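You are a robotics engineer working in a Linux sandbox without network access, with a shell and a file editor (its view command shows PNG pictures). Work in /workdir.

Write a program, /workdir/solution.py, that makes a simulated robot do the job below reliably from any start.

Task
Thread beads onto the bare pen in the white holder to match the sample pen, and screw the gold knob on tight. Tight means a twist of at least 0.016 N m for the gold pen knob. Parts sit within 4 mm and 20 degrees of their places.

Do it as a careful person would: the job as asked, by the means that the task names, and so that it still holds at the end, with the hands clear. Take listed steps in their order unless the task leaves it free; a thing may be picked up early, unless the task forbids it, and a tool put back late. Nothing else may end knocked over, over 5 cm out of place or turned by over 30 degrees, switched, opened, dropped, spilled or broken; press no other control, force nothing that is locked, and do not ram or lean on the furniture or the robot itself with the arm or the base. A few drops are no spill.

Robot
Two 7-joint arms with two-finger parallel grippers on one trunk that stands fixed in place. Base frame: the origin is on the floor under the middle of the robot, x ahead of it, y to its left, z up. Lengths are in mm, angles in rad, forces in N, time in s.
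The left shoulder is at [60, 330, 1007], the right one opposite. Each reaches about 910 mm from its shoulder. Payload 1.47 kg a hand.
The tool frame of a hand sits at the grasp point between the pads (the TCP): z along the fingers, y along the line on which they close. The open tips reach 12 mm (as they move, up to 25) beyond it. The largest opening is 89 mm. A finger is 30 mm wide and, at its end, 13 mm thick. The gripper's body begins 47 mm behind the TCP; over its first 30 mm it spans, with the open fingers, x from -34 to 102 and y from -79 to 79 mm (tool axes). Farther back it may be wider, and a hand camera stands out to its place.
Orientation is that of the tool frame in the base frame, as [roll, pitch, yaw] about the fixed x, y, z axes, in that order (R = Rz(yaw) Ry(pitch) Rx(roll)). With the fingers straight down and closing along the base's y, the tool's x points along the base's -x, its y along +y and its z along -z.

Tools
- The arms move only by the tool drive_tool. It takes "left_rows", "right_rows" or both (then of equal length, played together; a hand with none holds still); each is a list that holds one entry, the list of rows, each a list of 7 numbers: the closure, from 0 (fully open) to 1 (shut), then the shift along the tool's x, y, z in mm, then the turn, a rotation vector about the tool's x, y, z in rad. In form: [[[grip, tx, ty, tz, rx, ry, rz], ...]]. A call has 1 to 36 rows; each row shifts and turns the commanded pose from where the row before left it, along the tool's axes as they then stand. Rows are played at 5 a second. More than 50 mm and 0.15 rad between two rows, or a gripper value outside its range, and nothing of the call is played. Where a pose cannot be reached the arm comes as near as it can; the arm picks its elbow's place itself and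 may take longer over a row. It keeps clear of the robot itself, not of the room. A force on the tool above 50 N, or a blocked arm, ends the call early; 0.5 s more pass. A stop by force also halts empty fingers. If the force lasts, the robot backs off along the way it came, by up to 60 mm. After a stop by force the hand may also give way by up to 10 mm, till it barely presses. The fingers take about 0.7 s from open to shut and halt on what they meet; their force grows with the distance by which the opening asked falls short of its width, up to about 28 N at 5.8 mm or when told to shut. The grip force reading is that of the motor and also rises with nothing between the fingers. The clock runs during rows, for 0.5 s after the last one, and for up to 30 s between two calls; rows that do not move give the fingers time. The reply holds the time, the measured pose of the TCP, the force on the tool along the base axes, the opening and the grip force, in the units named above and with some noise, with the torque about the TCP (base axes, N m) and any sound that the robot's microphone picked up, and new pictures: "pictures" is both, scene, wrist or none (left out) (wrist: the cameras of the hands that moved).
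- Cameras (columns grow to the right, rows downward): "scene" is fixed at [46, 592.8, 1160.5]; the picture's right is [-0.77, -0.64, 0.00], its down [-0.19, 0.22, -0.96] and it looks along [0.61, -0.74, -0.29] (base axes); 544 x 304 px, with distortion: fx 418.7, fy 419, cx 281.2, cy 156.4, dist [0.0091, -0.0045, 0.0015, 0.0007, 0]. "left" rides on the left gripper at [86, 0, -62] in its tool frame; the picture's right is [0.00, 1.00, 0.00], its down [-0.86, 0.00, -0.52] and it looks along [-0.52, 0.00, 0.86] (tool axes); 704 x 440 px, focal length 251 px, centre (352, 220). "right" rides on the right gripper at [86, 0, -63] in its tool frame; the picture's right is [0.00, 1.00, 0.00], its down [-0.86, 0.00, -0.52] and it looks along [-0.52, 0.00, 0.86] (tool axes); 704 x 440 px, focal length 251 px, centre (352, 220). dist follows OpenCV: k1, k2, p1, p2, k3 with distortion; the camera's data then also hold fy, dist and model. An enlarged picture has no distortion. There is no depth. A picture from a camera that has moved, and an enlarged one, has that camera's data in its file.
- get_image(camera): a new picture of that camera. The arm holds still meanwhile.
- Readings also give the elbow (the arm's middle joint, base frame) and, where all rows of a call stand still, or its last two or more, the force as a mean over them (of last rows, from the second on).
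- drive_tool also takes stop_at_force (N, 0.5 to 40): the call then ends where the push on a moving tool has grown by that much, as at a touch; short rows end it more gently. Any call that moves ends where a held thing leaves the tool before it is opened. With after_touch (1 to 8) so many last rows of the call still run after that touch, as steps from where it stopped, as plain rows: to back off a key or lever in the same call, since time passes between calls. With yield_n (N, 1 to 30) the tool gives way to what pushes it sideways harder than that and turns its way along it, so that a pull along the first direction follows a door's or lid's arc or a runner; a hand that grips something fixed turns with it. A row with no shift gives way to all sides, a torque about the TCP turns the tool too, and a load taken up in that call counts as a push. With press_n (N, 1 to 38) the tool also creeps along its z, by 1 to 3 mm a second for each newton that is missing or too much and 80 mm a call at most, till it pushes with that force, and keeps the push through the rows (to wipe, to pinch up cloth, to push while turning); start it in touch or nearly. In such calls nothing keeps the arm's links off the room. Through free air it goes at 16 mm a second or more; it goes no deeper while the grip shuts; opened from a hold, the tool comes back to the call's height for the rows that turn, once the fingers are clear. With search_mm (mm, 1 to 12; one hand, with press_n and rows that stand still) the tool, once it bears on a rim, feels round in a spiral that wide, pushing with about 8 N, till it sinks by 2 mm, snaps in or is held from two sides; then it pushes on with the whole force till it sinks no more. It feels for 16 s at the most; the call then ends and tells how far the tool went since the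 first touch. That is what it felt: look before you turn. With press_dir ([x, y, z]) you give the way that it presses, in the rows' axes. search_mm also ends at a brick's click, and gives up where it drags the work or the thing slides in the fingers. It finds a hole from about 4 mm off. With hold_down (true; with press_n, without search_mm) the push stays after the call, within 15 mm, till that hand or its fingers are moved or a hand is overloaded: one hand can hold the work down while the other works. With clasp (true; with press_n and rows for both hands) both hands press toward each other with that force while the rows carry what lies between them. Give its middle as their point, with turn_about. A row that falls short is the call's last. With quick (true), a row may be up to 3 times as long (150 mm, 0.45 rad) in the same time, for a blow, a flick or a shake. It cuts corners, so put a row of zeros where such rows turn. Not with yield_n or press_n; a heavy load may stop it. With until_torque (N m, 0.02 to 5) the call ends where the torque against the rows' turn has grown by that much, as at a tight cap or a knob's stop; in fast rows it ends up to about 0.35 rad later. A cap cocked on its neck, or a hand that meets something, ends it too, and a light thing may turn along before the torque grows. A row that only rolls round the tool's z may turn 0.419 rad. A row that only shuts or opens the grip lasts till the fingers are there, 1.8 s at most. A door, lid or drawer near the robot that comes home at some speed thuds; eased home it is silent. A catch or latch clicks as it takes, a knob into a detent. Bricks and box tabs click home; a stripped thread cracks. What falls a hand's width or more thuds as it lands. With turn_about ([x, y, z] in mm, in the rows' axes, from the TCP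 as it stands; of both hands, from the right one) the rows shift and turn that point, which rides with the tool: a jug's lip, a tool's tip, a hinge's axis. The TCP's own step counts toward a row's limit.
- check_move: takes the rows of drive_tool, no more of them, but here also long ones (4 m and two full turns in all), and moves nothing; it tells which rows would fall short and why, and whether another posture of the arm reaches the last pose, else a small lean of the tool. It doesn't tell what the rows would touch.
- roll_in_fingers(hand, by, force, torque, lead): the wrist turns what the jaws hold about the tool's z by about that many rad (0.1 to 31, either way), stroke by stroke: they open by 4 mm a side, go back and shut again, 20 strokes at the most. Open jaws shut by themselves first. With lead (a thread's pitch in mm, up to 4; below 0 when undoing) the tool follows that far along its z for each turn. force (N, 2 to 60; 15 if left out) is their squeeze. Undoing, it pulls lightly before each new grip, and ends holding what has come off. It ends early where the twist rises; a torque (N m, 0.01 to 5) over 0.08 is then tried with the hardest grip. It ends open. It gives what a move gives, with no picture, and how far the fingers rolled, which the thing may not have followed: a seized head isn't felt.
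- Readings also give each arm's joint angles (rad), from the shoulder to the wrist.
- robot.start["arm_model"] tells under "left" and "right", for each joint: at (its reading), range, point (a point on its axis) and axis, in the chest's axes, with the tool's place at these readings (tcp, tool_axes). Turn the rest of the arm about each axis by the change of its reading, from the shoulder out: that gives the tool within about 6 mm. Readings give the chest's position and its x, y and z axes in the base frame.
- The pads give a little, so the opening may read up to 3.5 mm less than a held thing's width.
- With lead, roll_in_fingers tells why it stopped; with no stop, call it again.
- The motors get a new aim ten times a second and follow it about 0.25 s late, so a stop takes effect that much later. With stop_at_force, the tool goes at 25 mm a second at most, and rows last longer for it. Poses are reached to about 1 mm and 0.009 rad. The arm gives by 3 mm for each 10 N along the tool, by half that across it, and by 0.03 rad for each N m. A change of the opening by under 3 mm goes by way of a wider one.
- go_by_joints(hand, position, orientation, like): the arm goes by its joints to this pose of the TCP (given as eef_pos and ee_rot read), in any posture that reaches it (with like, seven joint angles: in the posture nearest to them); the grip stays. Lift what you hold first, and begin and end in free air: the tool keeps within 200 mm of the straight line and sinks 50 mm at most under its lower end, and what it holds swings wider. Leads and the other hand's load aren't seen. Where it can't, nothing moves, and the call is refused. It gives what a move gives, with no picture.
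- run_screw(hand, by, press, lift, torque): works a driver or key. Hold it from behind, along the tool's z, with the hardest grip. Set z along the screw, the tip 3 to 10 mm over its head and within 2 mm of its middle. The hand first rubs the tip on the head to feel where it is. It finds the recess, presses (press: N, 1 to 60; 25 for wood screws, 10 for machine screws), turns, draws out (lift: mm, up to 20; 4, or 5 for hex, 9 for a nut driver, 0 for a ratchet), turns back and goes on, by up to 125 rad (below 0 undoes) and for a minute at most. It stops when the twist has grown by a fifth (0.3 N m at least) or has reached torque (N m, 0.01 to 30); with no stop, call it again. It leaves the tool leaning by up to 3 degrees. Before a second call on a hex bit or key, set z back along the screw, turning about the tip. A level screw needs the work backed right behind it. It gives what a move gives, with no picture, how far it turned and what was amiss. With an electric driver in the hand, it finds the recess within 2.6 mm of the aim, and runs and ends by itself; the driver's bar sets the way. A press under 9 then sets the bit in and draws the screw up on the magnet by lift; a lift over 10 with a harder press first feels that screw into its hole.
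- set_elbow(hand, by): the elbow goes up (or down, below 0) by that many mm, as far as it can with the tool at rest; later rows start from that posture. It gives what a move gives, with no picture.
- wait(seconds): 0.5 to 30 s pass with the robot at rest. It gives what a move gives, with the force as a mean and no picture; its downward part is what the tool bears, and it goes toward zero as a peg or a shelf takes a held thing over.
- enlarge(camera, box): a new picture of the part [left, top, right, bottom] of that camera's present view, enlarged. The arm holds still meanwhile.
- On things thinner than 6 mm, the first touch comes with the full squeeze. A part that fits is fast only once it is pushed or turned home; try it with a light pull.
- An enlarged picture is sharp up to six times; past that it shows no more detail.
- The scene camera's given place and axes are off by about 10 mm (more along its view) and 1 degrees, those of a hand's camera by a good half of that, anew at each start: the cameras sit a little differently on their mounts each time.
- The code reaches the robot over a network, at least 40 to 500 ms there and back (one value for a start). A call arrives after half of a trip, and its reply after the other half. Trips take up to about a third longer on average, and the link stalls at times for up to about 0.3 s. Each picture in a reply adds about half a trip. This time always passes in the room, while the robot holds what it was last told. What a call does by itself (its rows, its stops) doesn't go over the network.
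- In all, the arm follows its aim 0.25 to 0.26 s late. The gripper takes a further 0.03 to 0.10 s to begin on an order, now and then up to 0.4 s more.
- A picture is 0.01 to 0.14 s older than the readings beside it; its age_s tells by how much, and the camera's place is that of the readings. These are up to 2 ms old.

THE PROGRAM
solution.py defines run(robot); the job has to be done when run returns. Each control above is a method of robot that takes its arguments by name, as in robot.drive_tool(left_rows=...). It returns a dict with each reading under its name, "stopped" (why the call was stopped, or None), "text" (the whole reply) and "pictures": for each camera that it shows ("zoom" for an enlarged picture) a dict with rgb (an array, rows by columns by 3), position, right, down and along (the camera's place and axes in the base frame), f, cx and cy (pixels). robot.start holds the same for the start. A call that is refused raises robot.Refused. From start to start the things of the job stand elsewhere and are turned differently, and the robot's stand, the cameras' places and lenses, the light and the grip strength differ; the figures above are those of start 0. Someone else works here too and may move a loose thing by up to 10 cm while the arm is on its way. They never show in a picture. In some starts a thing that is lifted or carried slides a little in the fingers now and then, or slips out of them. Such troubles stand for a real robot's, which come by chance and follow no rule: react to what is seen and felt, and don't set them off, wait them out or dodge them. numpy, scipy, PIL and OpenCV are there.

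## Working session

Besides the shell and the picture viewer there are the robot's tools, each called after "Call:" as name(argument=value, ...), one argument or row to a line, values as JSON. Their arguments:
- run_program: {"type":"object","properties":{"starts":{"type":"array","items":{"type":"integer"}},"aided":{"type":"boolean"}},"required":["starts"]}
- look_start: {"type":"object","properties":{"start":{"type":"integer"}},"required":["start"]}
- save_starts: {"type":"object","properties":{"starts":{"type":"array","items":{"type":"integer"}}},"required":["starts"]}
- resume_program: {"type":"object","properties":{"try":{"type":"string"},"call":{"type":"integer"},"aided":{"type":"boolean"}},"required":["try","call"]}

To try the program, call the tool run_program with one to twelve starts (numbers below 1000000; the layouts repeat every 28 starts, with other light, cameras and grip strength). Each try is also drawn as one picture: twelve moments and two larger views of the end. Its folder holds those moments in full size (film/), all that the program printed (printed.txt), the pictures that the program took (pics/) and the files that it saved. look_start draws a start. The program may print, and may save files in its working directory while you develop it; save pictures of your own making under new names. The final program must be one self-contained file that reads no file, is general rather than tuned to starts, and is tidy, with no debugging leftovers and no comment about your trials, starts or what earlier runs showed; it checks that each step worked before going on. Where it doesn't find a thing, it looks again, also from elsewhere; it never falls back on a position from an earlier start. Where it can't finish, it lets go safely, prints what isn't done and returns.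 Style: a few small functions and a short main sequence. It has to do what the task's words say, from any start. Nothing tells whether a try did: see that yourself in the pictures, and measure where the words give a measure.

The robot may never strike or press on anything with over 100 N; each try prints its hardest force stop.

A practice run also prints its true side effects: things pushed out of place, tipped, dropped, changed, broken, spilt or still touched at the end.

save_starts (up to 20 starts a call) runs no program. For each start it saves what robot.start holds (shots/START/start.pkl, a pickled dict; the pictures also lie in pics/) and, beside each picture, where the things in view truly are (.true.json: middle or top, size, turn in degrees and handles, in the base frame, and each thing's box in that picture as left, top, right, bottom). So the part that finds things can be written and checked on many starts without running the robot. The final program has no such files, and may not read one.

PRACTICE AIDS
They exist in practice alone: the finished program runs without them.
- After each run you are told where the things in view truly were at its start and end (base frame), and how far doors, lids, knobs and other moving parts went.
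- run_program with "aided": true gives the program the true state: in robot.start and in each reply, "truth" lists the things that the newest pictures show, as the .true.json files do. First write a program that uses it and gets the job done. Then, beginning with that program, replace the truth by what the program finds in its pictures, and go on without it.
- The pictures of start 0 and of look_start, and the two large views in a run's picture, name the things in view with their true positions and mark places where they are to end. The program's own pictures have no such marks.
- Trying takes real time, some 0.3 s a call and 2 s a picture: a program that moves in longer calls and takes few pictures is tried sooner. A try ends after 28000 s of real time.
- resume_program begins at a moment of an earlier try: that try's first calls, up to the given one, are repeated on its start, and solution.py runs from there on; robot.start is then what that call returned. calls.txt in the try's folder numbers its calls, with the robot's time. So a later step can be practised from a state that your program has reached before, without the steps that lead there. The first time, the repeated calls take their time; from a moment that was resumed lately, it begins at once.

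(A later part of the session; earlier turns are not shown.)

Call:
run_program(
  starts=[290,274,275,276,277,278,279,280,281,282,283,284],
)

```text
start 290: the program ran to its end; ended at 2044 s after 1478 calls; force stops 0; side effects: bead yellow on the floor; picture: runs/052_start290/film.png
truly, at the start (base frame, mm): bare pen stand middle [731.0, 20.0, 841.0], turned -89.0 degrees; blue hexagon bead middle [697.0, 182.0, 763.0], turned 67.0 degrees; white round bead middle [511.0, -122.0, 764.0], turned 66.0 degrees; purple flower bead middle [567.0, 314.0, 754.0], turned 41.0 degrees; green cube bead middle [662.0, 259.0, 756.0], turned -40.0 degrees; red barrel bead middle [557.0, 1.0, 764.0], turned -22.0 degrees; yellow star bead middle [491.0, 26.0, 754.0], turned 175.0 degrees; pink round bead middle [613.0, 256.0, 757.0], turned 107.0 degrees; gold pen knob middle [596.0, -98.0, 766.0], turned -32.0 degrees; black round bead middle [551.0, 138.0, 765.0], turned -67.0 degrees; orange cube bead middle [612.0, 88.0, 764.0], turned 25.0 degrees; finished sample pen middle [662.0, -95.0, 849.0], turned -90.0 degrees; cream bead board middle [610.0, 35.0, 754.0], turned -90.0 degrees
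truly, at the end (base frame, mm): bare pen stand middle [731.0, 20.0, 841.0], turned -90.0 degrees; blue hexagon bead middle [733.0, 20.0, 845.0], turned 60.0 degrees; white round bead middle [735.0, 20.0, 856.0], turned 160.0 degrees; purple flower bead middle [738.0, 20.0, 866.0], turned -5.0 degrees; green cube bead middle [740.0, 20.0, 877.0], turned -111.0 degrees; red barrel bead middle [742.0, 20.0, 890.0], turned -61.0 degrees; yellow star bead middle [307.0, 4.0, 4.0], turned 125.0 degrees; pink round bead middle [613.0, 256.0, 757.0], turned 107.0 degrees; gold pen knob middle [596.0, -98.0, 766.0], turned -32.0 degrees
truly, parts that move: top left drawer slides from 0 (shut) to 360 (open) mm: 0 at the start, 0 to 0 on the way, 0 at the end; middle left drawer slides from 0 (shut) to 360 (open) mm: 0 at the start, 0 to 0 on the way, 0 at the end
Not done: threading the beads and screwing the knob on (the yellow star bead was not found). Beads on the pen: 5.

start 274: the program ran to its end; ended at 1374 s after 787 calls; force stops 0; side effects: none; picture: runs/052_start274/film.png
truly, at the start (base frame, mm): bare pen stand middle [771.0, -37.0, 844.0], turned -131.0 degrees; blue hexagon bead middle [622.0, 123.0, 763.0], turned 38.0 degrees; white round bead middle [619.0, -82.0, 764.0], turned 72.0 degrees; purple flower bead middle [592.0, 133.0, 754.0], turned 32.0 degrees; green cube bead middle [653.0, 194.0, 756.0], turned -52.0 degrees; red barrel bead middle [690.0, -60.0, 764.0], turned 120.0 degrees; yellow star bead middle [584.0, 20.0, 754.0], turned 72.0 degrees; pink round bead middle [635.0, 230.0, 757.0], turned 16.0 degrees; gold pen knob middle [661.0, -244.0, 759.0], turned -124.0 degrees; finished sample pen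 middle [762.0, -145.0, 849.0], turned -90.0 degrees; black round bead middle [651.0, 88.0, 765.0], turned -67.0 degrees; cream bead board middle [710.0, -15.0, 754.0], turned -90.0 degrees
truly, at the end (base frame, mm): bare pen stand middle [783.0, -35.0, 844.0], turned -145.0 degrees; blue hexagon bead middle [784.0, -36.0, 847.0], turned -40.0 degrees; white round bead middle [784.0, -36.0, 859.0], turned 79.0 degrees; purple flower bead middle [784.0, -36.0, 869.0], turned 27.0 degrees; green cube bead middle [784.0, -36.0, 880.0], turned -107.0 degrees; red barrel bead middle [784.0, -36.0, 893.0], turned 82.0 degrees; yellow star bead middle [785.0, -36.0, 904.0], turned 59.0 degrees; pink round bead middle [784.0, -35.0, 915.0], turned -160.0 degrees; gold pen knob middle [783.0, -35.0, 932.0], turned -114.0 degrees
truly, parts that move: top left drawer slides from 0 (shut) to 360 (open) mm: 0 at the start, 0 to 0 on the way, 0 at the end; middle left drawer slides from 0 (shut) to 360 (open) mm: 0 at the start, 0 to 0 on the way, 0 at the end

start 275: the program ran to its end; ended at 767 s after 465 calls; force stops 0; side effects: none; picture: runs/052_start275/film.png
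truly, at the start (base frame, mm): bare pen stand middle [622.0, -3.0, 844.0], turned -12.0 degrees; blue hexagon bead middle [537.0, 21.0, 763.0], turned 159.0 degrees; white round bead middle [436.0, -8.0, 756.0], turned -92.0 degrees; purple flower bead middle [517.0, 205.0, 762.0], turned -84.0 degrees; green cube bead middle [458.0, 249.0, 756.0], turned 160.0 degrees; red barrel bead middle [490.0, -16.0, 764.0], turned -118.0 degrees; yellow star bead middle [500.0, -173.0, 754.0], turned -56.0 degrees; pink round bead middle [581.0, 275.0, 757.0], turned -20.0 degrees; gold pen knob middle [673.0, 65.0, 766.0], turned -155.0 degrees; finished sample pen middle [618.0, -93.0, 849.0], turned -93.0 degrees; black round bead middle [519.0, 145.0, 765.0], turned -70.0 degrees; swatch card middle [750.0, 273.0, 751.0], turned -86.0 degrees; orange cube bead middle [577.0, 92.0, 764.0], turned 22.0 degrees; cream bead board middle [573.0, 39.0, 754.0], turned -93.0 degrees; face cloth middle [804.0, 520.0, 753.0]; red and white lipstick middle [737.0, -481.0, 760.0], turned 174.0 degrees
truly, at the end (base frame, mm): bare pen stand middle [620.0, -3.0, 844.0], turned -15.0 degrees; blue hexagon bead middle [620.0, -4.0, 847.0], turned 174.0 degrees; white round bead middle [620.0, -3.0, 859.0], turned -96.0 degrees; purple flower bead middle [620.0, -3.0, 869.0], turned -61.0 degrees; green cube bead middle [620.0, -3.0, 880.0], turned 144.0 degrees; red barrel bead middle [620.0, -3.0, 893.0], turned -117.0 degrees; yellow star bead middle [619.0, -4.0, 904.0], turned -46.0 degrees; pink round bead middle [620.0, -3.0, 915.0], turned -47.0 degrees; gold pen knob middle [620.0, -3.0, 932.0], turned -139.0 degrees
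truly, parts that move: top left drawer slides from 0 (shut) to 360 (open) mm: 0 at the start, 0 to 0 on the way, 0 at the end; middle left drawer slides from 0 (shut) to 360 (open) mm: 0 at the start, 0 to 0 on the way, 0 at the end

start 276: the program ran to its end; ended at 1060 s after 674 calls; force stops 0; side effects: none; picture: runs/052_start276/film.png
truly, at the start (base frame, mm): bare pen stand middle [701.0, -89.0, 844.0], turned 168.0 degrees; blue hexagon bead middle [534.0, -131.0, 763.0], turned 75.0 degrees; white round bead middle [493.0, -123.0, 756.0], turned -176.0 degrees; purple flower bead middle [610.0, 237.0, 754.0], turned -115.0 degrees; green cube bead middle [607.0, 168.0, 756.0], turned 176.0 degrees; red barrel bead middle [685.0, 65.0, 764.0], turned -2.0 degrees; yellow star bead middle [655.0, -276.0, 754.0], turned 173.0 degrees; pink round bead middle [483.0, 101.0, 757.0], turned 102.0 degrees; gold pen knob middle [557.0, -279.0, 758.0], turned 30.0 degrees; black round bead middle [551.0, 38.0, 765.0], turned -67.0 degrees; orange cube bead middle [612.0, -12.0, 764.0], turned 25.0 degrees; cream bead board middle [610.0, -65.0, 754.0], turned -90.0 degrees; finished sample pen middle [662.0, -195.0, 849.0], turned -90.0 degrees
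truly, at the end (base frame, mm): bare pen stand middle [704.0, -86.0, 844.0], turned 166.0 degrees; blue hexagon bead middle [704.0, -86.0, 847.0], turned 49.0 degrees; white round bead middle [704.0, -86.0, 859.0], turned -145.0 degrees; purple flower bead middle [704.0, -86.0, 869.0], turned -122.0 degrees; green cube bead middle [704.0, -86.0, 880.0], turned 150.0 degrees; red barrel bead middle [704.0, -86.0, 893.0], turned -16.0 degrees; yellow star bead middle [704.0, -85.0, 904.0], turned 161.0 degrees; pink round bead middle [569.0, -300.0, 758.0], turned -151.0 degrees; gold pen knob middle [704.0, -86.0, 932.0], turned 157.0 degrees
truly, parts that move: top left drawer slides from 0 (shut) to 360 (open) mm: 0 at the start, 0 to 0 on the way, 0 at the end; middle left drawer slides from 0 (shut) to 360 (open) mm: 0 at the start, 0 to 0 on the way, 0 at the end

start 277: the program ran to its end; ended at 602 s after 390 calls; force stops 0; side effects: none; picture: runs/052_start277/film.png
truly, at the start (base frame, mm): bare pen stand middle [552.0, -236.0, 844.0], turned -69.0 degrees; blue hexagon bead middle [528.0, -137.0, 763.0], turned 140.0 degrees; white round bead middle [692.0, -79.0, 764.0], turned 107.0 degrees; purple flower bead middle [583.0, 110.0, 759.0], turned 130.0 degrees; green cube bead middle [560.0, 195.0, 756.0], turned 100.0 degrees; red barrel bead middle [608.0, -57.0, 764.0], turned -116.0 degrees; yellow star bead middle [497.0, -143.0, 758.0], turned 6.0 degrees; pink round bead middle [555.0, 74.0, 765.0], turned -34.0 degrees; gold pen knob middle [530.0, -75.0, 766.0], turned 38.0 degrees; finished sample pen middle [652.0, -210.0, 849.0], turned -96.0 degrees; black round bead middle [565.0, 32.0, 765.0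], turned -73.0 degrees; orange cube bead middle [620.0, -24.0, 764.0], turned 19.0 degrees; cream bead board middle [613.0, -76.0, 754.0], turned -96.0 degrees
truly, at the end (base frame, mm): bare pen stand middle [551.0, -232.0, 844.0], turned -71.0 degrees; blue hexagon bead middle [551.0, -232.0, 847.0], turned 167.0 degrees; white round bead middle [552.0, -232.0, 859.0], turned 110.0 degrees; purple flower bead middle [552.0, -232.0, 869.0], turned -19.0 degrees; green cube bead middle [552.0, -232.0, 880.0], turned 101.0 degrees; red barrel bead middle [552.0, -232.0, 893.0], turned 154.0 degrees; yellow star bead middle [553.0, -232.0, 904.0], turned 52.0 degrees; pink round bead middle [551.0, -232.0, 915.0], turned -69.0 degrees; gold pen knob middle [551.0, -232.0, 932.0], turned 18.0 degrees
truly, parts that move: top left drawer slides from 0 (shut) to 360 (open) mm: 0 at the start, 0 to 0 on the way, 0 at the end; middle left drawer slides from 0 (shut) to 360 (open) mm: 0 at the start, 0 to 0 on the way, 0 at the end

start 278: the program ran to its end; ended at 732 s after 426 calls; force stops 0; side effects: none; picture: runs/052_start278/film.png
truly, at the start (base frame, mm): bare pen stand middle [513.0, -164.0, 844.0], turned 95.0 degrees; blue hexagon bead middle [669.0, -123.0, 763.0], turned -9.0 degrees; white round bead middle [697.0, -20.0, 764.0], turned 166.0 degrees; purple flower bead middle [520.0, 166.0, 754.0], turned 6.0 degrees; green cube bead middle [624.0, 146.0, 756.0], turned 56.0 degrees; red barrel bead middle [593.0, 6.0, 764.0], turned -169.0 degrees; yellow star bead middle [611.0, -69.0, 762.0], turned -89.0 degrees; pink round bead middle [572.0, 185.0, 757.0], turned 100.0 degrees; gold pen knob middle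 [599.0, -154.0, 766.0], turned -94.0 degrees; finished sample pen middle [651.0, -210.0, 849.0], turned -93.0 degrees; black round bead middle [553.0, 28.0, 765.0], turned -70.0 degrees; cream bead board middle [606.0, -77.0, 754.0], turned -93.0 degrees; orange cube bead middle [611.0, -25.0, 764.0], turned 22.0 degrees
truly, at the end (base frame, mm): bare pen stand middle [515.0, -162.0, 844.0], turned 92.0 degrees; blue hexagon bead middle [515.0, -162.0, 847.0], turned -12.0 degrees; white round bead middle [515.0, -162.0, 859.0], turned 164.0 degrees; purple flower bead middle [515.0, -162.0, 869.0], turned -17.0 degrees; green cube bead middle [515.0, -162.0, 880.0], turned 43.0 degrees; red barrel bead middle [515.0, -162.0, 893.0], turned 139.0 degrees; yellow star bead middle [514.0, -162.0, 904.0], turned -93.0 degrees; pink round bead middle [515.0, -162.0, 915.0], turned 72.0 degrees; gold pen knob middle [515.0, -162.0, 932.0], turned -59.0 degrees
truly, parts that move: top left drawer slides from 0 (shut) to 360 (open) mm: 0 at the start, 0 to 0 on the way, 0 at the end; middle left drawer slides from 0 (shut) to 360 (open) mm: 0 at the start, 0 to 0 on the way, 0 at the end

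start 279: the program ran to its end; ended at 802 s after 447 calls; force stops 0; side effects: none; picture: runs/052_start279/film.png
truly, at the start (base frame, mm): bare pen stand middle [489.0, -276.0, 842.0], turned 103.0 degrees; blue hexagon bead middle [502.0, -32.0, 763.0], turned 23.0 degrees; white round bead middle [640.0, -141.0, 764.0], turned -128.0 degrees; purple flower bead middle [598.0, 200.0, 754.0], turned 137.0 degrees; green cube bead middle [599.0, 139.0, 756.0], turned 37.0 degrees; red barrel bead middle [486.0, -100.0, 764.0], turned 2.0 degrees; yellow star bead middle [632.0, -28.0, 762.0], turned -89.0 degrees; pink round bead middle [560.0, 133.0, 757.0], turned -178.0 degrees; gold pen knob middle [556.0, -64.0, 766.0], turned 158.0 degrees; black round bead middle [485.0, 21.0, 765.0], turned -64.0 degrees; finished sample pen middle [606.0, -206.0, 849.0], turned -87.0 degrees; orange cube bead middle [548.0, -26.0, 764.0], turned 28.0 degrees; cream bead board middle [548.0, -79.0, 754.0], turned -87.0 degrees
truly, at the end (base frame, mm): bare pen stand middle [490.0, -294.0, 840.0], turned 99.0 degrees; blue hexagon bead middle [490.0, -295.0, 843.0], turned -30.0 degrees; white round bead middle [490.0, -296.0, 855.0], turned -146.0 degrees; purple flower bead middle [490.0, -298.0, 865.0], turned 112.0 degrees; green cube bead middle [490.0, -299.0, 876.0], turned 0.0 degrees; red barrel bead middle [490.0, -301.0, 888.0], turned -20.0 degrees; yellow star bead middle [490.0, -301.0, 899.0], turned -154.0 degrees; pink round bead middle [490.0, -304.0, 910.0], turned 175.0 degrees; gold pen knob middle [490.0, -305.0, 928.0], turned 109.0 degrees
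truly, parts that move: top left drawer slides from 0 (shut) to 360 (open) mm: 0 at the start, 0 to 0 on the way, 0 at the end

start 280: the program ran to its end; ended at 754 s after 419 calls; force stops 0; side effects: none; picture: runs/052_start280/film.png
truly, at the start (base frame, mm): bare pen stand middle [665.0, -40.0, 844.0], turned -88.0 degrees; blue hexagon bead middle [613.0, 132.0, 763.0], turned -123.0 degrees; white round bead middle [587.0, 37.0, 764.0], turned -81.0 degrees; purple flower bead middle [683.0, 251.0, 754.0], turned 32.0 degrees; green cube bead middle [694.0, 208.0, 756.0], turned -122.0 degrees; red barrel bead middle [746.0, -13.0, 764.0], turned -62.0 degrees; yellow star bead middle [571.0, -198.0, 761.0], turned 104.0 degrees; pink round bead middle [623.0, 209.0, 757.0], turned 136.0 degrees; gold pen knob middle [552.0, -136.0, 758.0], turned -92.0 degrees; black round bead middle [602.0, 81.0, 765.0], turned -65.0 degrees; orange cube bead middle [664.0, 33.0, 764.0], turned 27.0 degrees; cream bead board middle [664.0, -20.0, 754.0], turned -88.0 degrees
truly, at the end (base frame, mm): bare pen stand middle [668.0, -44.0, 844.0], turned -89.0 degrees; blue hexagon bead middle [668.0, -44.0, 847.0], turned -109.0 degrees; white round bead middle [667.0, -44.0, 859.0], turned -96.0 degrees; purple flower bead middle [667.0, -44.0, 869.0], turned -8.0 degrees; green cube bead middle [668.0, -44.0, 880.0], turned -91.0 degrees; red barrel bead middle [668.0, -44.0, 893.0], turned -31.0 degrees; yellow star bead middle [667.0, -43.0, 904.0], turned -119.0 degrees; pink round bead middle [667.0, -44.0, 915.0], turned 56.0 degrees; gold pen knob middle [668.0, -44.0, 932.0], turned 63.0 degrees
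truly, parts that move: top left drawer slides from 0 (shut) to 360 (open) mm: 0 at the start, 0 to 0 on the way, 0 at the end; middle left drawer slides from 0 (shut) to 360 (open) mm: 0 at the start, 0 to 0 on the way, 0 at the end

start 281: the program ran to its end; ended at 624 s after 423 calls; force stops 0; side effects: none; picture: runs/052_start281/film.png
truly, at the start (base frame, mm): bare pen stand middle [613.0, -194.0, 844.0], turned -5.0 degrees; blue hexagon bead middle [587.0, -37.0, 763.0], turned -47.0 degrees; white round bead middle [664.0, -289.0, 756.0], turned 151.0 degrees; purple flower bead middle [616.0, 218.0, 754.0], turned -97.0 degrees; green cube bead middle [740.0, 194.0, 756.0], turned -54.0 degrees; red barrel bead middle [758.0, 32.0, 764.0], turned 159.0 degrees; yellow star bead middle [765.0, -18.0, 762.0], turned -12.0 degrees; pink round bead middle [591.0, 155.0, 757.0], turned -128.0 degrees; gold pen knob middle [732.0, -104.0, 766.0], turned 120.0 degrees; black round bead middle [617.0, 22.0, 765.0], turned -68.0 degrees; finished sample pen middle [724.0, -213.0, 849.0], turned -91.0 degrees; cream bead board middle [674.0, -82.0, 754.0], turned -91.0 degrees
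truly, at the end (base frame, mm): bare pen stand middle [613.0, -188.0, 844.0], turned -11.0 degrees; blue hexagon bead middle [613.0, -189.0, 847.0], turned -77.0 degrees; white round bead middle [613.0, -189.0, 859.0], turned 148.0 degrees; purple flower bead middle [613.0, -189.0, 869.0], turned -129.0 degrees; green cube bead middle [613.0, -189.0, 880.0], turned -30.0 degrees; red barrel bead middle [613.0, -189.0, 893.0], turned 105.0 degrees; yellow star bead middle [612.0, -190.0, 904.0], turned -22.0 degrees; pink round bead middle [613.0, -189.0, 915.0], turned -177.0 degrees; gold pen knob middle [613.0, -188.0, 932.0], turned 128.0 degrees
truly, parts that move: top left drawer slides from 0 (shut) to 360 (open) mm: 0 at the start, 0 to 0 on the way, 0 at the end; middle left drawer slides from 0 (shut) to 360 (open) mm: 0 at the start, 0 to 0 on the way, 0 at the end

start 282: the program ran to its end; ended at 696 s after 455 calls; force stops 0; side effects: none; picture: runs/052_start282/film.png
truly, at the start (base frame, mm): bare pen stand middle [645.0, -90.0, 844.0], turned -90.0 degrees; blue hexagon bead middle [687.0, 78.0, 763.0], turned 92.0 degrees; white round bead middle [558.0, -90.0, 764.0], turned -67.0 degrees; purple flower bead middle [629.0, 153.0, 754.0], turned -9.0 degrees; green cube bead middle [685.0, 195.0, 756.0], turned -92.0 degrees; red barrel bead middle [710.0, -62.0, 764.0], turned -111.0 degrees; yellow star bead middle [749.0, -11.0, 761.0], turned -56.0 degrees; pink round bead middle [573.0, 167.0, 757.0], turned 67.0 degrees; gold pen knob middle [600.0, -209.0, 766.0], turned 60.0 degrees; black round bead middle [586.0, 34.0, 765.0], turned -67.0 degrees; orange cube bead middle [647.0, -17.0, 764.0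], turned 25.0 degrees; cream bead board middle [645.0, -70.0, 754.0], turned -90.0 degrees; finished sample pen middle [696.0, -200.0, 849.0], turned -90.0 degrees
truly, at the end (base frame, mm): bare pen stand middle [642.0, -90.0, 844.0], turned -92.0 degrees; blue hexagon bead middle [641.0, -90.0, 847.0], turned 58.0 degrees; white round bead middle [641.0, -91.0, 859.0], turned -80.0 degrees; purple flower bead middle [641.0, -90.0, 869.0], turned -8.0 degrees; green cube bead middle [642.0, -90.0, 880.0], turned -127.0 degrees; red barrel bead middle [642.0, -91.0, 893.0], turned -5.0 degrees; yellow star bead middle [641.0, -91.0, 904.0], turned -18.0 degrees; pink round bead middle [642.0, -90.0, 915.0], turned 65.0 degrees; gold pen knob middle [642.0, -90.0, 932.0], turned 46.0 degrees
truly, parts that move: top left drawer slides from 0 (shut) to 360 (open) mm: 0 at the start, 0 to 0 on the way, 0 at the end

start 283: the program ran to its end; ended at 767 s after 409 calls; force stops 0; side effects: none; picture: runs/052_start283/film.png
truly, at the start (base frame, mm): bare pen stand middle [524.0, -125.0, 844.0], turned 103.0 degrees; blue hexagon bead middle [637.0, -83.0, 763.0], turned 154.0 degrees; white round bead middle [671.0, -23.0, 764.0], turned 31.0 degrees; purple flower bead middle [554.0, 148.0, 754.0], turned 47.0 degrees; green cube bead middle [499.0, 187.0, 756.0], turned -124.0 degrees; red barrel bead middle [511.0, -45.0, 764.0], turned -141.0 degrees; yellow star bead middle [478.0, -52.0, 762.0], turned -106.0 degrees; pink round bead middle [503.0, 229.0, 757.0], turned 169.0 degrees; gold pen knob middle [529.0, -243.0, 766.0], turned 161.0 degrees; finished sample pen middle [634.0, -206.0, 849.0], turned -87.0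 degrees; black round bead middle [511.0, 21.0, 765.0], turned -64.0 degrees; cream bead board middle [575.0, -79.0, 754.0], turned -87.0 degrees; orange cube bead middle [574.0, -26.0, 764.0], turned 28.0 degrees
truly, at the end (base frame, mm): bare pen stand middle [526.0, -125.0, 844.0], turned 104.0 degrees; blue hexagon bead middle [526.0, -125.0, 847.0], turned 161.0 degrees; white round bead middle [526.0, -125.0, 859.0], turned 41.0 degrees; purple flower bead middle [526.0, -125.0, 869.0], turned 47.0 degrees; green cube bead middle [526.0, -125.0, 880.0], turned -136.0 degrees; red barrel bead middle [526.0, -125.0, 893.0], turned -156.0 degrees; yellow star bead middle [525.0, -125.0, 904.0], turned -82.0 degrees; pink round bead middle [526.0, -125.0, 915.0], turned 153.0 degrees; gold pen knob middle [526.0, -125.0, 932.0], turned -173.0 degrees
truly, parts that move: top left drawer slides from 0 (shut) to 360 (open) mm: 0 at the start, 0 to 0 on the way, 0 at the end; middle left drawer slides from 0 (shut) to 360 (open) mm: 0 at the start, 0 to 0 on the way, 0 at the end

start 284: the program ran to its end; ended at 764 s after 496 calls; force stops 0; side effects: bead green on the floor; picture: runs/052_start284/film.png
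truly, at the start (base frame, mm): bare pen stand middle [669.0, 4.0, 844.0], turned -89.0 degrees; blue hexagon bead middle [581.0, -14.0, 763.0], turned 19.0 degrees; white round bead middle [605.0, -218.0, 756.0], turned 177.0 degrees; purple flower bead middle [719.0, 270.0, 754.0], turned -43.0 degrees; green cube bead middle [573.0, 293.0, 756.0], turned -154.0 degrees; red barrel bead middle [726.0, 13.0, 764.0], turned -5.0 degrees; yellow star bead middle [531.0, -11.0, 754.0], turned 1.0 degrees; pink round bead middle [742.0, 181.0, 765.0], turned -47.0 degrees; gold pen knob middle [547.0, 114.0, 759.0], turned 98.0 degrees; black round bead middle [607.0, 126.0, 765.0], turned -66.0 degrees; finished sample pen middle [723.0, -105.0, 849.0], turned -89.0 degrees; orange cube bead middle [669.0, 77.0, 764.0], turned 26.0 degrees; cream bead board middle [668.0, 24.0, 754.0], turned -89.0 degrees
truly, at the end (base frame, mm): bare pen stand middle [669.0, 4.0, 844.0], turned -89.0 degrees; blue hexagon bead middle [669.0, 4.0, 847.0], turned 2.0 degrees; white round bead middle [669.0, 4.0, 859.0], turned 175.0 degrees; purple flower bead middle [669.0, 4.0, 869.0], turned -65.0 degrees; green cube bead middle [270.0, 201.0, 6.0], turned 161.0 degrees; red barrel bead middle [726.0, 13.0, 764.0], turned -5.0 degrees; yellow star bead middle [531.0, -11.0, 754.0], turned 1.0 degrees; pink round bead middle [742.0, 181.0, 765.0], turned -47.0 degrees; gold pen knob middle [547.0, 114.0, 759.0], turned 98.0 degrees
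truly, parts that move: top left drawer slides from 0 (shut) to 360 (open) mm: 0 at the start, 0 to 0 on the way, 0 at the end; middle left drawer slides from 0 (shut) to 360 (open) mm: 0 at the start, 0 to 0 on the way, 0 at the end
Not done: threading the beads and screwing the knob on (the green cube bead was not found). Beads on the pen: 3.
```

View /workdir/runs/052_start276/film.png

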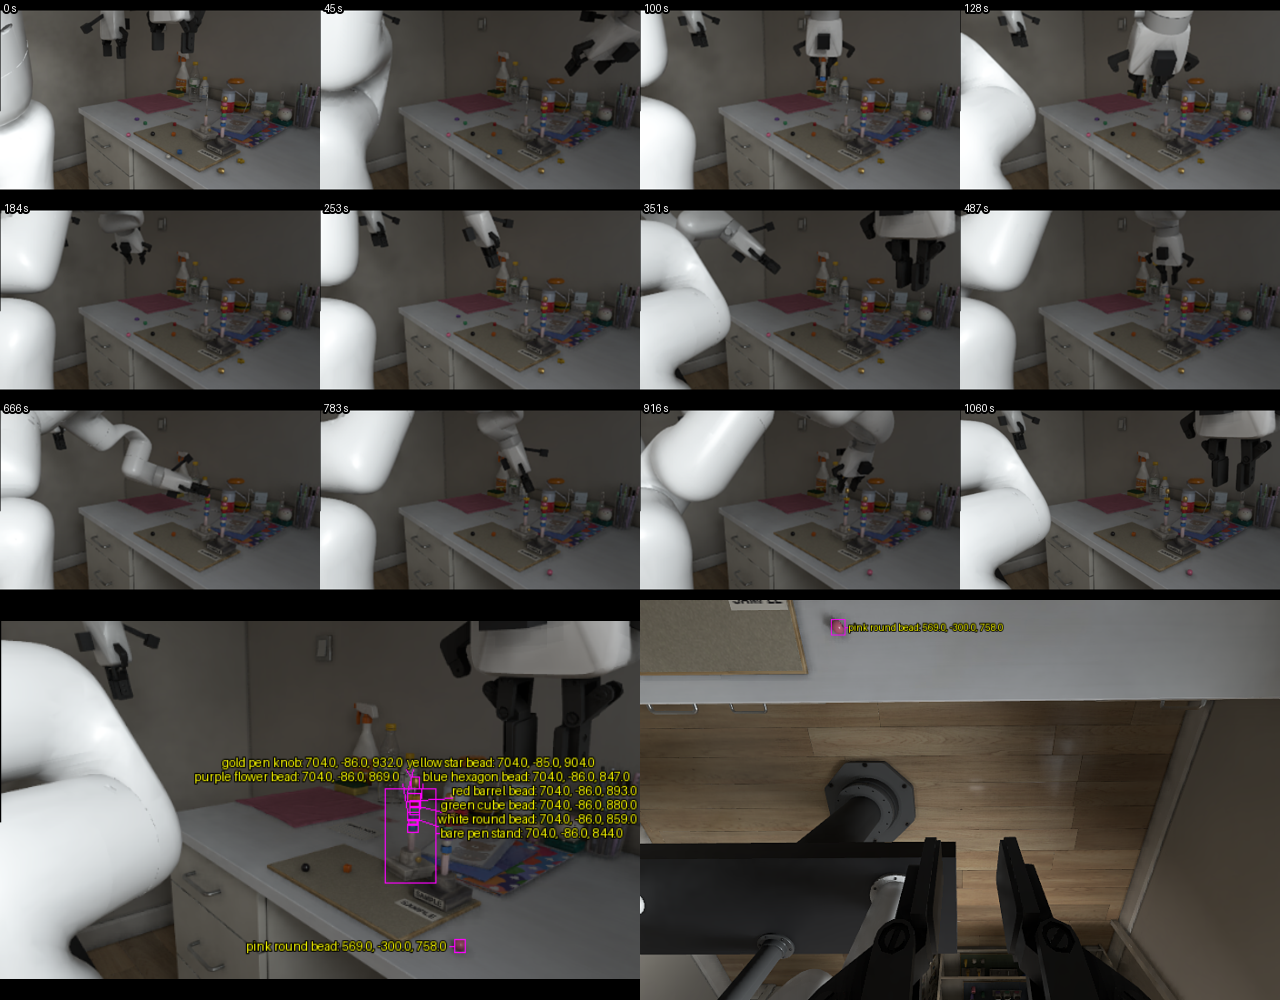

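```bash
cd /workdir; cat > mont.py <<'EOF'
import sys
from PIL import Image, ImageDraw
r=sys.argv[1]; ns=[int(x) for x in sys.argv[3:]]; cols=3 if len(ns)>4 else 2; W,H=(528,330) if cols==3 else (704,440)
M=Image.new('RGB',(cols*W,H*((len(ns)+cols-1)//cols)))
for k,n in enumerate(ns):
    im=Image.open(f'{r}/pics/{n:03d}_zoom.png').convert('RGB').resize((W,H)); ImageDraw.Draw(im).text((5,5),str(n),fill='yellow'); M.paste(im,(k%cols*W,k//cols*H))
M.save(sys.argv[2])
EOF
python3 mont.py runs/052_start276 m1.png 357 362 367 380 384 405 409 434 459 484 516 521
```

```text
(no output)
```

View /workdir/m1.png

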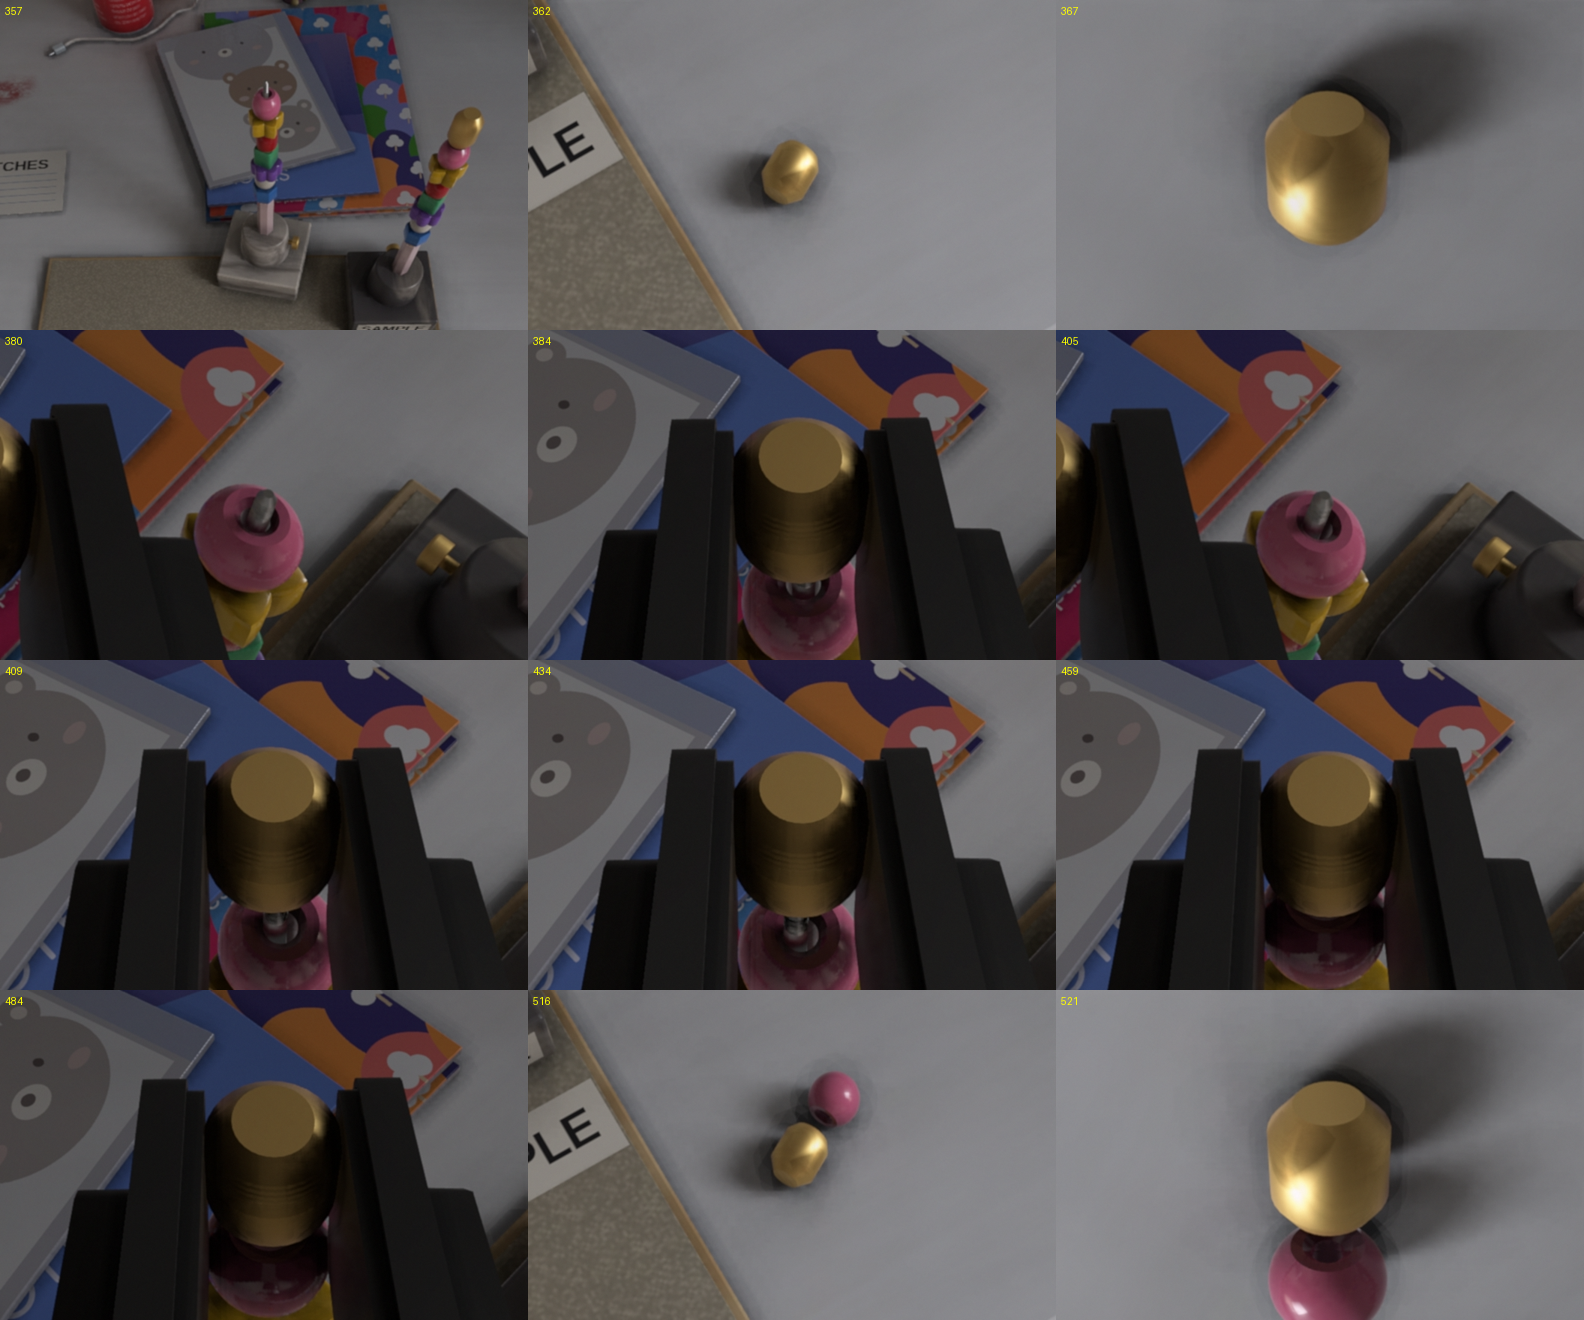

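```bash
cd /workdir; python3 t58.py runs/052_start284 120 215; python3 t58.py runs/052_start290 170 420; sed -n 135,175p runs/052_start284/calls.txt | tr '\n' ';'
```

```text
115 115
call 121 211.1 s pic 144 gw f 351 [ 710. -120. 1129.] [-0.1  -0.17 -0.98]
call 124 215.9 s pic 148 gw f 351 [ 615.  -74. 1141.] [-0.15  0.04 -0.99]
call 127 219.5 s pic 151 gw f 351 [ 484.  -36. 1156.] [ 0.22  0.11 -0.97]
call 131 227.8 s pic 156 gwd f 1511 [ 516. -200. 1120.] [ 0.06  0.03 -1.  ]
call 136 235.0 s pic 161 dgwd f 1511 [ 465.   43. 1120.] [ 0.05  0.04 -1.  ]
call 141 241.9 s pic 167 dgwd f 1511 [ 517. -163. 1122.] [ 0.06  0.04 -1.  ]
call 146 247.0 s pic 172 dgwd f 1511 [ 516. -222. 1121.] [ 0.06  0.04 -1.  ]
call 151 252.4 s pic 177 dgwd f 1511 [ 559. -101. 1121.] [ 0.06  0.03 -1.  ]
call 156 258.1 s pic 183 dgwd f 1511 [ 496. -271. 1121.] [ 0.07 -0.   -1.  ]
call 161 267.3 s pic 189 dgwd f 1511 [ 715. -310.  924.] [-0.15  0.12 -0.98]
call 169 283.0 s pic 198 ddddgwd f 1511 [ 666.   60. 1069.] [-0.17 -0.1  -0.98]
call 171 285.1 s pic 200 d f 1511 [ 717.  -24. 1068.] [-0.17 -0.1  -0.98]
call 173 287.9 s pic 202 d f 1254 [ 719.   34. 1055.] [-0.17 -0.1  -0.98]
call 181 298.4 s pic 211 ddddgwd f 1511 [ 666.   59. 1068.] [-0.17 -0.1  -0.98]
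call 183 300.3 s pic 213 d f 1511 [ 718.  -27. 1068.] [-0.17 -0.1  -0.98]
call 185 302.8 s pic 215 d f 1254 [ 722.   35. 1054.] [-0.17 -0.1  -0.98]
call 193 313.0 s pic 223 ddddgwd f 1511 [ 667.   60. 1070.] [-0.17 -0.1  -0.98]
call 195 314.8 s pic 226 d f 1511 [ 720.  -26. 1068.] [-0.17 -0.1  -0.98]
call 197 317.3 s pic 228 d f 1254 [ 721.   36. 1052.] [-0.17 -0.1  -0.98]
call 206 331.0 s pic 237 dddddgwd f 627 [ 410.    4. 1127.] [ 0.33  0.   -0.95]
call 211 336.6 s pic 243 dgwd f 1511 [ 571.  185. 1121.] [ 0.06  0.03 -1.  ]
347 347
call 172 270.5 s pic 201 dddddgwd f 627 [ 508.  148. 1125.] [ 0.28 -0.16 -0.95]
call 177 275.2 s pic 206 dgwd f 1511 [ 473.  142. 1120.] [ 0.04 -0.06 -1.  ]
call 182 285.2 s pic 212 dgwd f 1511 [565.   0. 946.] [ 0.24  0.06 -0.97]
call 190 299.2 s pic 220 ddddgwd f 1511 [ 786.   74. 1076.] [-0.02 -0.11 -0.99]
call 192 301.4 s pic 223 d f 1511 [ 741.  -13. 1088.] [-0.02 -0.11 -0.99]
call 194 304.2 s pic 225 d f 1254 [ 790.   11. 1060.] [-0.02 -0.11 -0.99]
call 203 317.6 s pic 235 dddddgwd f 627 [ 509.  149. 1126.] [ 0.28 -0.16 -0.95]
call 208 322.8 s pic 240 dgwd f 1511 [ 406.  171. 1122.] [ 0.04 -0.06 -1.  ]
call 213 333.6 s pic 245 dgwd f 1511 [498.  28. 938.] [ 0.21  0.13 -0.97]
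call 225 352.8 s pic 258 ddddgwddgwd f 1511 [ 404.  170. 1120.] [ 0.04 -0.06 -1.  ]
call 229 358.7 s pic 263 dgw f 351 [ 534.  194. 1161.] [ 0.07 -0.01 -1.  ]
call 232 363.5 s pic 266 gw f 351 [ 625.  327. 1154.] [ 0.05 -0.18 -0.98]
call 235 366.6 s pic 269 gw f 351 [ 709.  126. 1128.] [-0.1   0.17 -0.98]
call 238 370.9 s pic 272 gw f 351 [ 614.   76. 1140.] [-0.15 -0.04 -0.99]
call 241 373.9 s pic 276 gw f 351 [ 484.   38. 1154.] [ 0.22 -0.1  -0.97]
call 246 382.8 s pic 281 gwgw f 351 [ 534. -192. 1161.] [ 0.07  0.01 -1.  ]
call 249 387.6 s pic 284 gw f 351 [ 626. -327. 1155.] [ 0.04  0.18 -0.98]
call 252 390.6 s pic 287 gw f 351 [ 710. -116. 1129.] [-0.1  -0.16 -0.98]
call 255 395.0 s pic 291 gw f 351 [ 614.  -62. 1141.] [-0.15  0.04 -0.99]
call 258 398.0 s pic 294 gw f 351 [ 485.  -31. 1156.] [ 0.22  0.1  -0.97]
call 262 404.2 s pic 298 gwd f 1511 [ 662. -196. 1121.] [ 0.06  0.04 -1.  ]
call 267 409.1 s pic 303 dgwd f 1511 [ 618. -160. 1120.] [ 0.06  0.04 -1.  ]
call 272 414.8 s pic 309 dgwd f 1511 [ 468.    6. 1121.] [ 0.06  0.03 -1.  ]
call 277 419.9 s pic 314 dgwd f 1511 [ 430. -100. 1121.] [ 0.07  0.   -1.  ]
call 283 428.6 s pic 320 dgwgw f 351 [ 533.  487. 1160.] [ 0.07 -0.01 -1.  ]
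call 287 433.2 s pic 324 gwd f 351 [ 626.  579. 1154.] [ 0.05 -0.18 -0.98]
call 291 438.3 s pic 329 dgw f 351 [ 709.  352. 1128.] [-0.1   0.17 -0.98]
call 294 442.4 s pic 332 gw f 351 [ 614.  313. 1140.] [-0.15 -0.04 -0.99]
call 297 446.4 s pic 335 gw f 351 [ 484.  278. 1155.] [ 0.22 -0.1  -0.97]
call 302 452.5 s pic 340 gwgw f 351 [ 534. -440. 1161.] [ 0.06  0.01 -1.  ]
call 306 457.1 s pic 344 gwd f 351 [ 625. -562. 1154.] [ 0.05  0.18 -0.98]
call 310 460.9 s pic 349 dgw f 351 [ 710. -347. 1129.] [-0.1  -0.17 -0.98]
call 313 465.1 s pic 352 gw f 351 [ 614. -292. 1140.] [-0.15  0.04 -0.99]
call 316 469.2 s pic 355 gw f 351 [ 485. -310. 1156.] [ 0.22  0.1  -0.97]
call 320 476.4 s pic 359 gwd f 1511 [ 464.   -0. 1121.] [ 0.06  0.03 -1.  ]
call 325 482.3 s pic 364 dgwd f 1511 [ 663. -195. 1121.] [ 0.06  0.03 -1.  ]
call 330 487.2 s pic 370 dgwd f 1511 [ 644. -192. 1121.] [ 0.06  0.03 -1.  ]
call 336 497.0 s pic 376 dgwgw f 351 [ 533.  211. 1160.] [ 0.07 -0.01 -1.  ]
call 339 501.9 s pic 379 gw f 351 [ 625.  294. 1154.] [ 0.05 -0.18 -0.98]
call 342 505.0 s pic 382 gw f 351 [ 709.   93. 1128.] [-0.1   0.17 -0.98]
call 345 509.3 s pic 385 gw f 351 [ 614.   39. 1141.] [-0.15 -0.04 -0.99]
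call 348 512.3 s pic 389 gw f 351 [ 484.   63. 1155.] [ 0.22 -0.1  -0.97]
call 353 521.3 s pic 394 gwgw f 351 [ 533. -197. 1161.] [ 0.07  0.01 -1.  ]
call 356 526.1 s pic 397 gw f 351 [ 625. -299. 1155.] [ 0.05  0.18 -0.98]
call 359 529.1 s pic 400 gw f 351 [ 710. -108. 1129.] [-0.1  -0.17 -0.98]
call 362 533.5 s pic 403 gw f 351 [ 614.  -58. 1141.] [-0.15  0.04 -0.99]
call 365 537.3 s pic 406 gw f 351 [ 484.  -78. 1155.] [ 0.22  0.1  -0.97]
call 369 543.3 s pic 411 gwd f 1511 [ 660. -192. 1121.] [ 0.06  0.03 -1.  ]
call 374 548.0 s pic 416 dgwd f 1511 [ 617. -161. 1120.] [ 0.06  0.03 -1.  ]
call 379 553.9 s pic 421 dgwd f 1511 [ 468.    5. 1121.] [ 0.06  0.03 -1.  ]
call 384 559.3 s pic 426 dgwd f 1511 [ 429.  -98. 1121.] [ 0.07  0.   -1.  ]
call 390 567.9 s pic 432 dgwgw f 351 [ 534.  503. 1161.] [ 0.06 -0.01 -1.  ]
call 394 572.5 s pic 437 gwd f 351 [ 626.  583. 1152.] [ 0.05 -0.18 -0.98]
call 398 577.2 s pic 441 dgw f 351 [ 709.  384. 1128.] [-0.1   0.17 -0.98]
call 401 581.4 s pic 444 gw f 351 [ 615.  320. 1140.] [-0.15 -0.04 -0.99]
call 404 585.5 s pic 447 gw f 351 [ 484.  351. 1155.] [ 0.22 -0.1  -0.97]
call 409 591.0 s pic 452 gwgw f 351 [ 534. -483. 1160.] [ 0.07  0.01 -1.  ]
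135 234.8 s drive_tool;136 235.0 s enlarge;137 236.6 s drive_tool;138 239.5 s go_by_joints;139 240.8 s wait;140 241.7 s drive_tool;141 241.9 s enlarge;142 243.5 s drive_tool;143 244.6 s go_by_joints;144 245.8 s wait;145 246.8 s drive_tool;146 247.0 s enlarge;147 248.6 s drive_tool;148 250.0 s go_by_joints;149 251.2 s wait;150 252.2 s drive_tool;151 252.4 s enlarge;152 253.9 s drive_tool;153 255.7 s go_by_joints;154 256.9 s wait;155 257.9 s drive_tool;156 258.1 s enlarge;157 261.0 s drive_tool;158 263.7 s go_by_joints;159 264.9 s wait;160 267.1 s drive_tool;161 267.3 s enlarge;162 270.3 s drive_tool;163 272.9 s drive_tool;164 274.7 s drive_tool;165 277.1 s drive_tool;166 279.6 s go_by_joints;167 280.9 s wait;168 282.8 s drive_tool;169 283.0 s enlarge;170 284.9 s drive_tool;171 285.1 s enlarge;172 287.6 s drive_tool;173 287.9 s enlarge;174 289.4 s drive_tool;175 291.9 s drive_tool;
```

View /workdir/runs/052_start284/film.png

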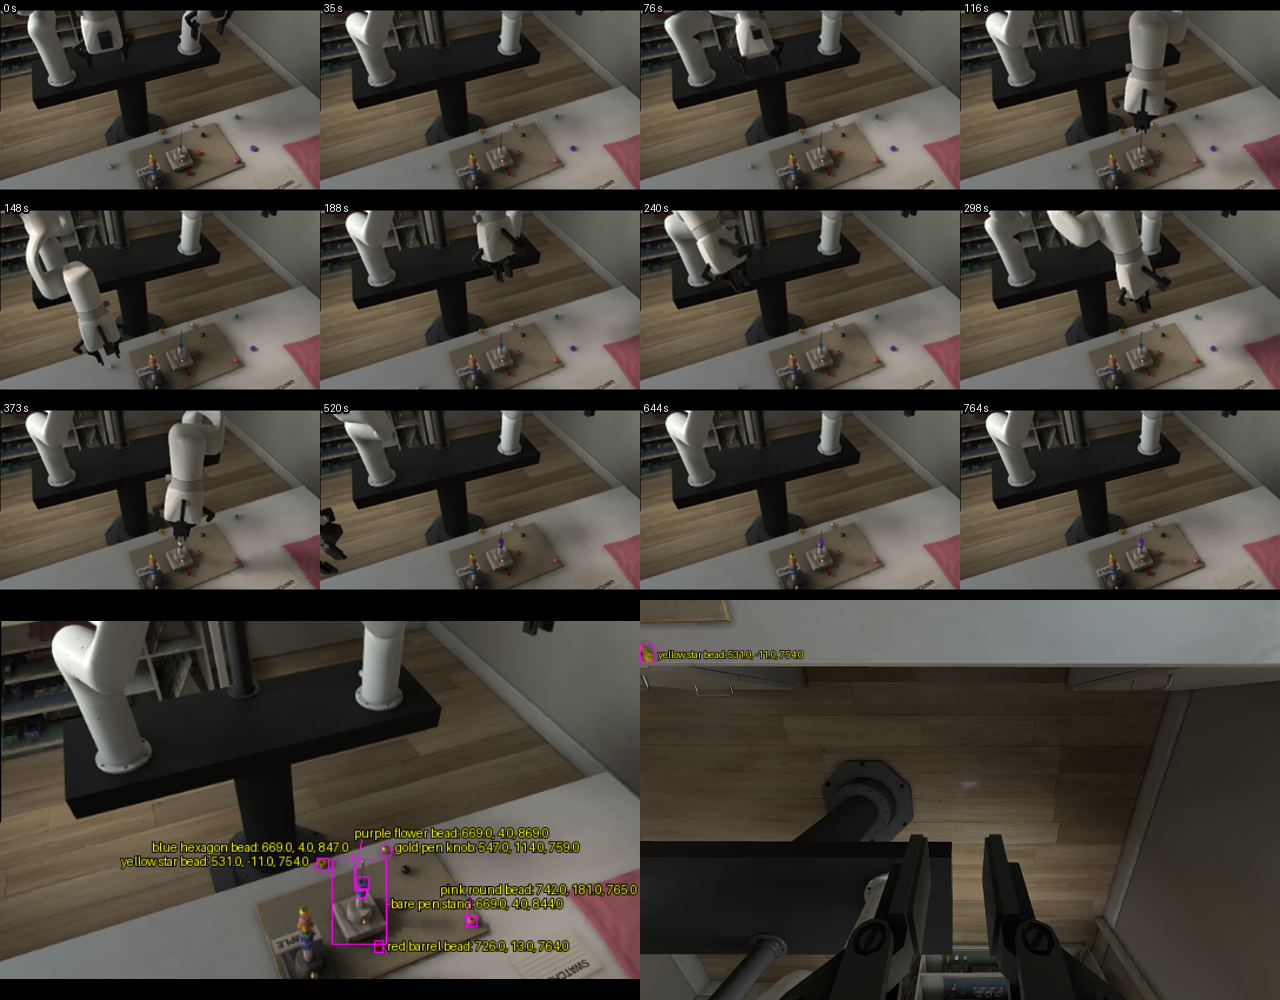

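```bash
cd /workdir; python3 t58.py runs/052_start284 211 275; sed -n 243,268p runs/052_start284/calls.txt | tr '\n' ';'; echo; sed -n 208,226p runs/052_start290/calls.txt | tr '\n' ';'; python3 - <<'EOF'
from PIL import Image, ImageDraw
import glob
fs=['runs/052_start290/pics/%03d_zoom.png'%n for n in (240,245,258)]
ns=sorted(int(f.split('/')[-1].split('_')[0]) for f in glob.glob('runs/052_start284/pics/*_zoom.png'))
k=[n for n in ns if n>243][4:11]; print(k)
fs+=['runs/052_start284/pics/%03d_zoom.png'%n for n in k[:6]]
M=Image.new('RGB',(3*528,990))
for i,f in enumerate(fs):
    im=Image.open(f).convert('RGB').resize((528,330)); ImageDraw.Draw(im).text((5,5),f[9:],fill='yellow'); M.paste(im,(i%3*528,i//3*330))
M.save('m1.png')
EOF
```

```text
115 115
call 211 336.6 s pic 243 dgwd f 1511 [ 571.  185. 1121.] [ 0.06  0.03 -1.  ]
call 218 349.5 s pic 250 dgwgwd f 1511 [790. 256. 916.] [-0.27  0.06 -0.96]
call 226 363.7 s pic 259 ddddgwd f 1511 [ 728.   28. 1063.] [-0.25  0.13 -0.96]
call 228 365.6 s pic 261 d f 1511 [ 677.  -55. 1063.] [-0.25  0.13 -0.96]
call 230 367.9 s pic 263 d f 1254 [ 734.  -30. 1050.] [-0.25  0.13 -0.96]
call 239 381.7 s pic 273 dddddgwd f 627 [ 411.    6. 1126.] [ 0.32  0.   -0.95]
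call 244 389.8 s pic 278 dgwd f 1511 [ 427.  380. 1121.] [ 0.06 -0.03 -1.  ]
call 249 399.0 s pic 284 dgwd f 1511 [647. 330. 908.] [-0.33 -0.16 -0.93]
call 261 421.3 s pic 297 ddddgwddgwd f 1511 [ 428.  379. 1121.] [ 0.06 -0.03 -1.  ]
call 265 428.0 s pic 301 dgw f 351 [ 536.  206. 1161.] [ 0.07 -0.01 -1.  ]
call 268 433.3 s pic 304 gw f 351 [ 627.  303. 1155.] [ 0.05 -0.18 -0.98]
call 271 437.4 s pic 307 gw f 351 [ 710.  139. 1128.] [-0.1   0.17 -0.98]
call 274 442.9 s pic 311 gw f 351 [ 616.   73. 1140.] [-0.16 -0.04 -0.99]
243 389.5 s drive_tool;244 389.8 s enlarge;245 391.9 s drive_tool;246 395.4 s go_by_joints;247 396.6 s wait;248 398.7 s drive_tool;249 399.0 s enlarge;250 401.5 s drive_tool;251 404.0 s drive_tool;252 405.8 s drive_tool;253 409.1 s drive_tool;254 411.6 s go_by_joints;255 412.8 s wait;256 414.7 s drive_tool;257 416.0 s drive_tool;258 418.9 s go_by_joints;259 420.2 s wait;260 421.1 s drive_tool;261 421.3 s enlarge;262 423.0 s drive_tool;263 426.6 s go_by_joints;264 427.8 s wait;265 428.0 s enlarge;266 431.8 s go_by_joints;267 433.0 s wait;268 433.3 s enlarge;
208 322.8 s enlarge;209 324.9 s drive_tool;210 330.3 s go_by_joints;211 331.4 s wait;212 333.4 s drive_tool;213 333.6 s enlarge;214 335.9 s drive_tool;215 338.3 s drive_tool;216 339.9 s drive_tool;217 342.1 s drive_tool;218 343.4 s go_by_joints;219 344.5 s wait;220 347.1 s drive_tool;221 348.3 s drive_tool;222 350.7 s go_by_joints;223 351.8 s wait;224 352.6 s drive_tool;225 352.8 s enlarge;226 354.2 s drive_tool;[273, 278, 284, 297, 301, 304, 307]
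```

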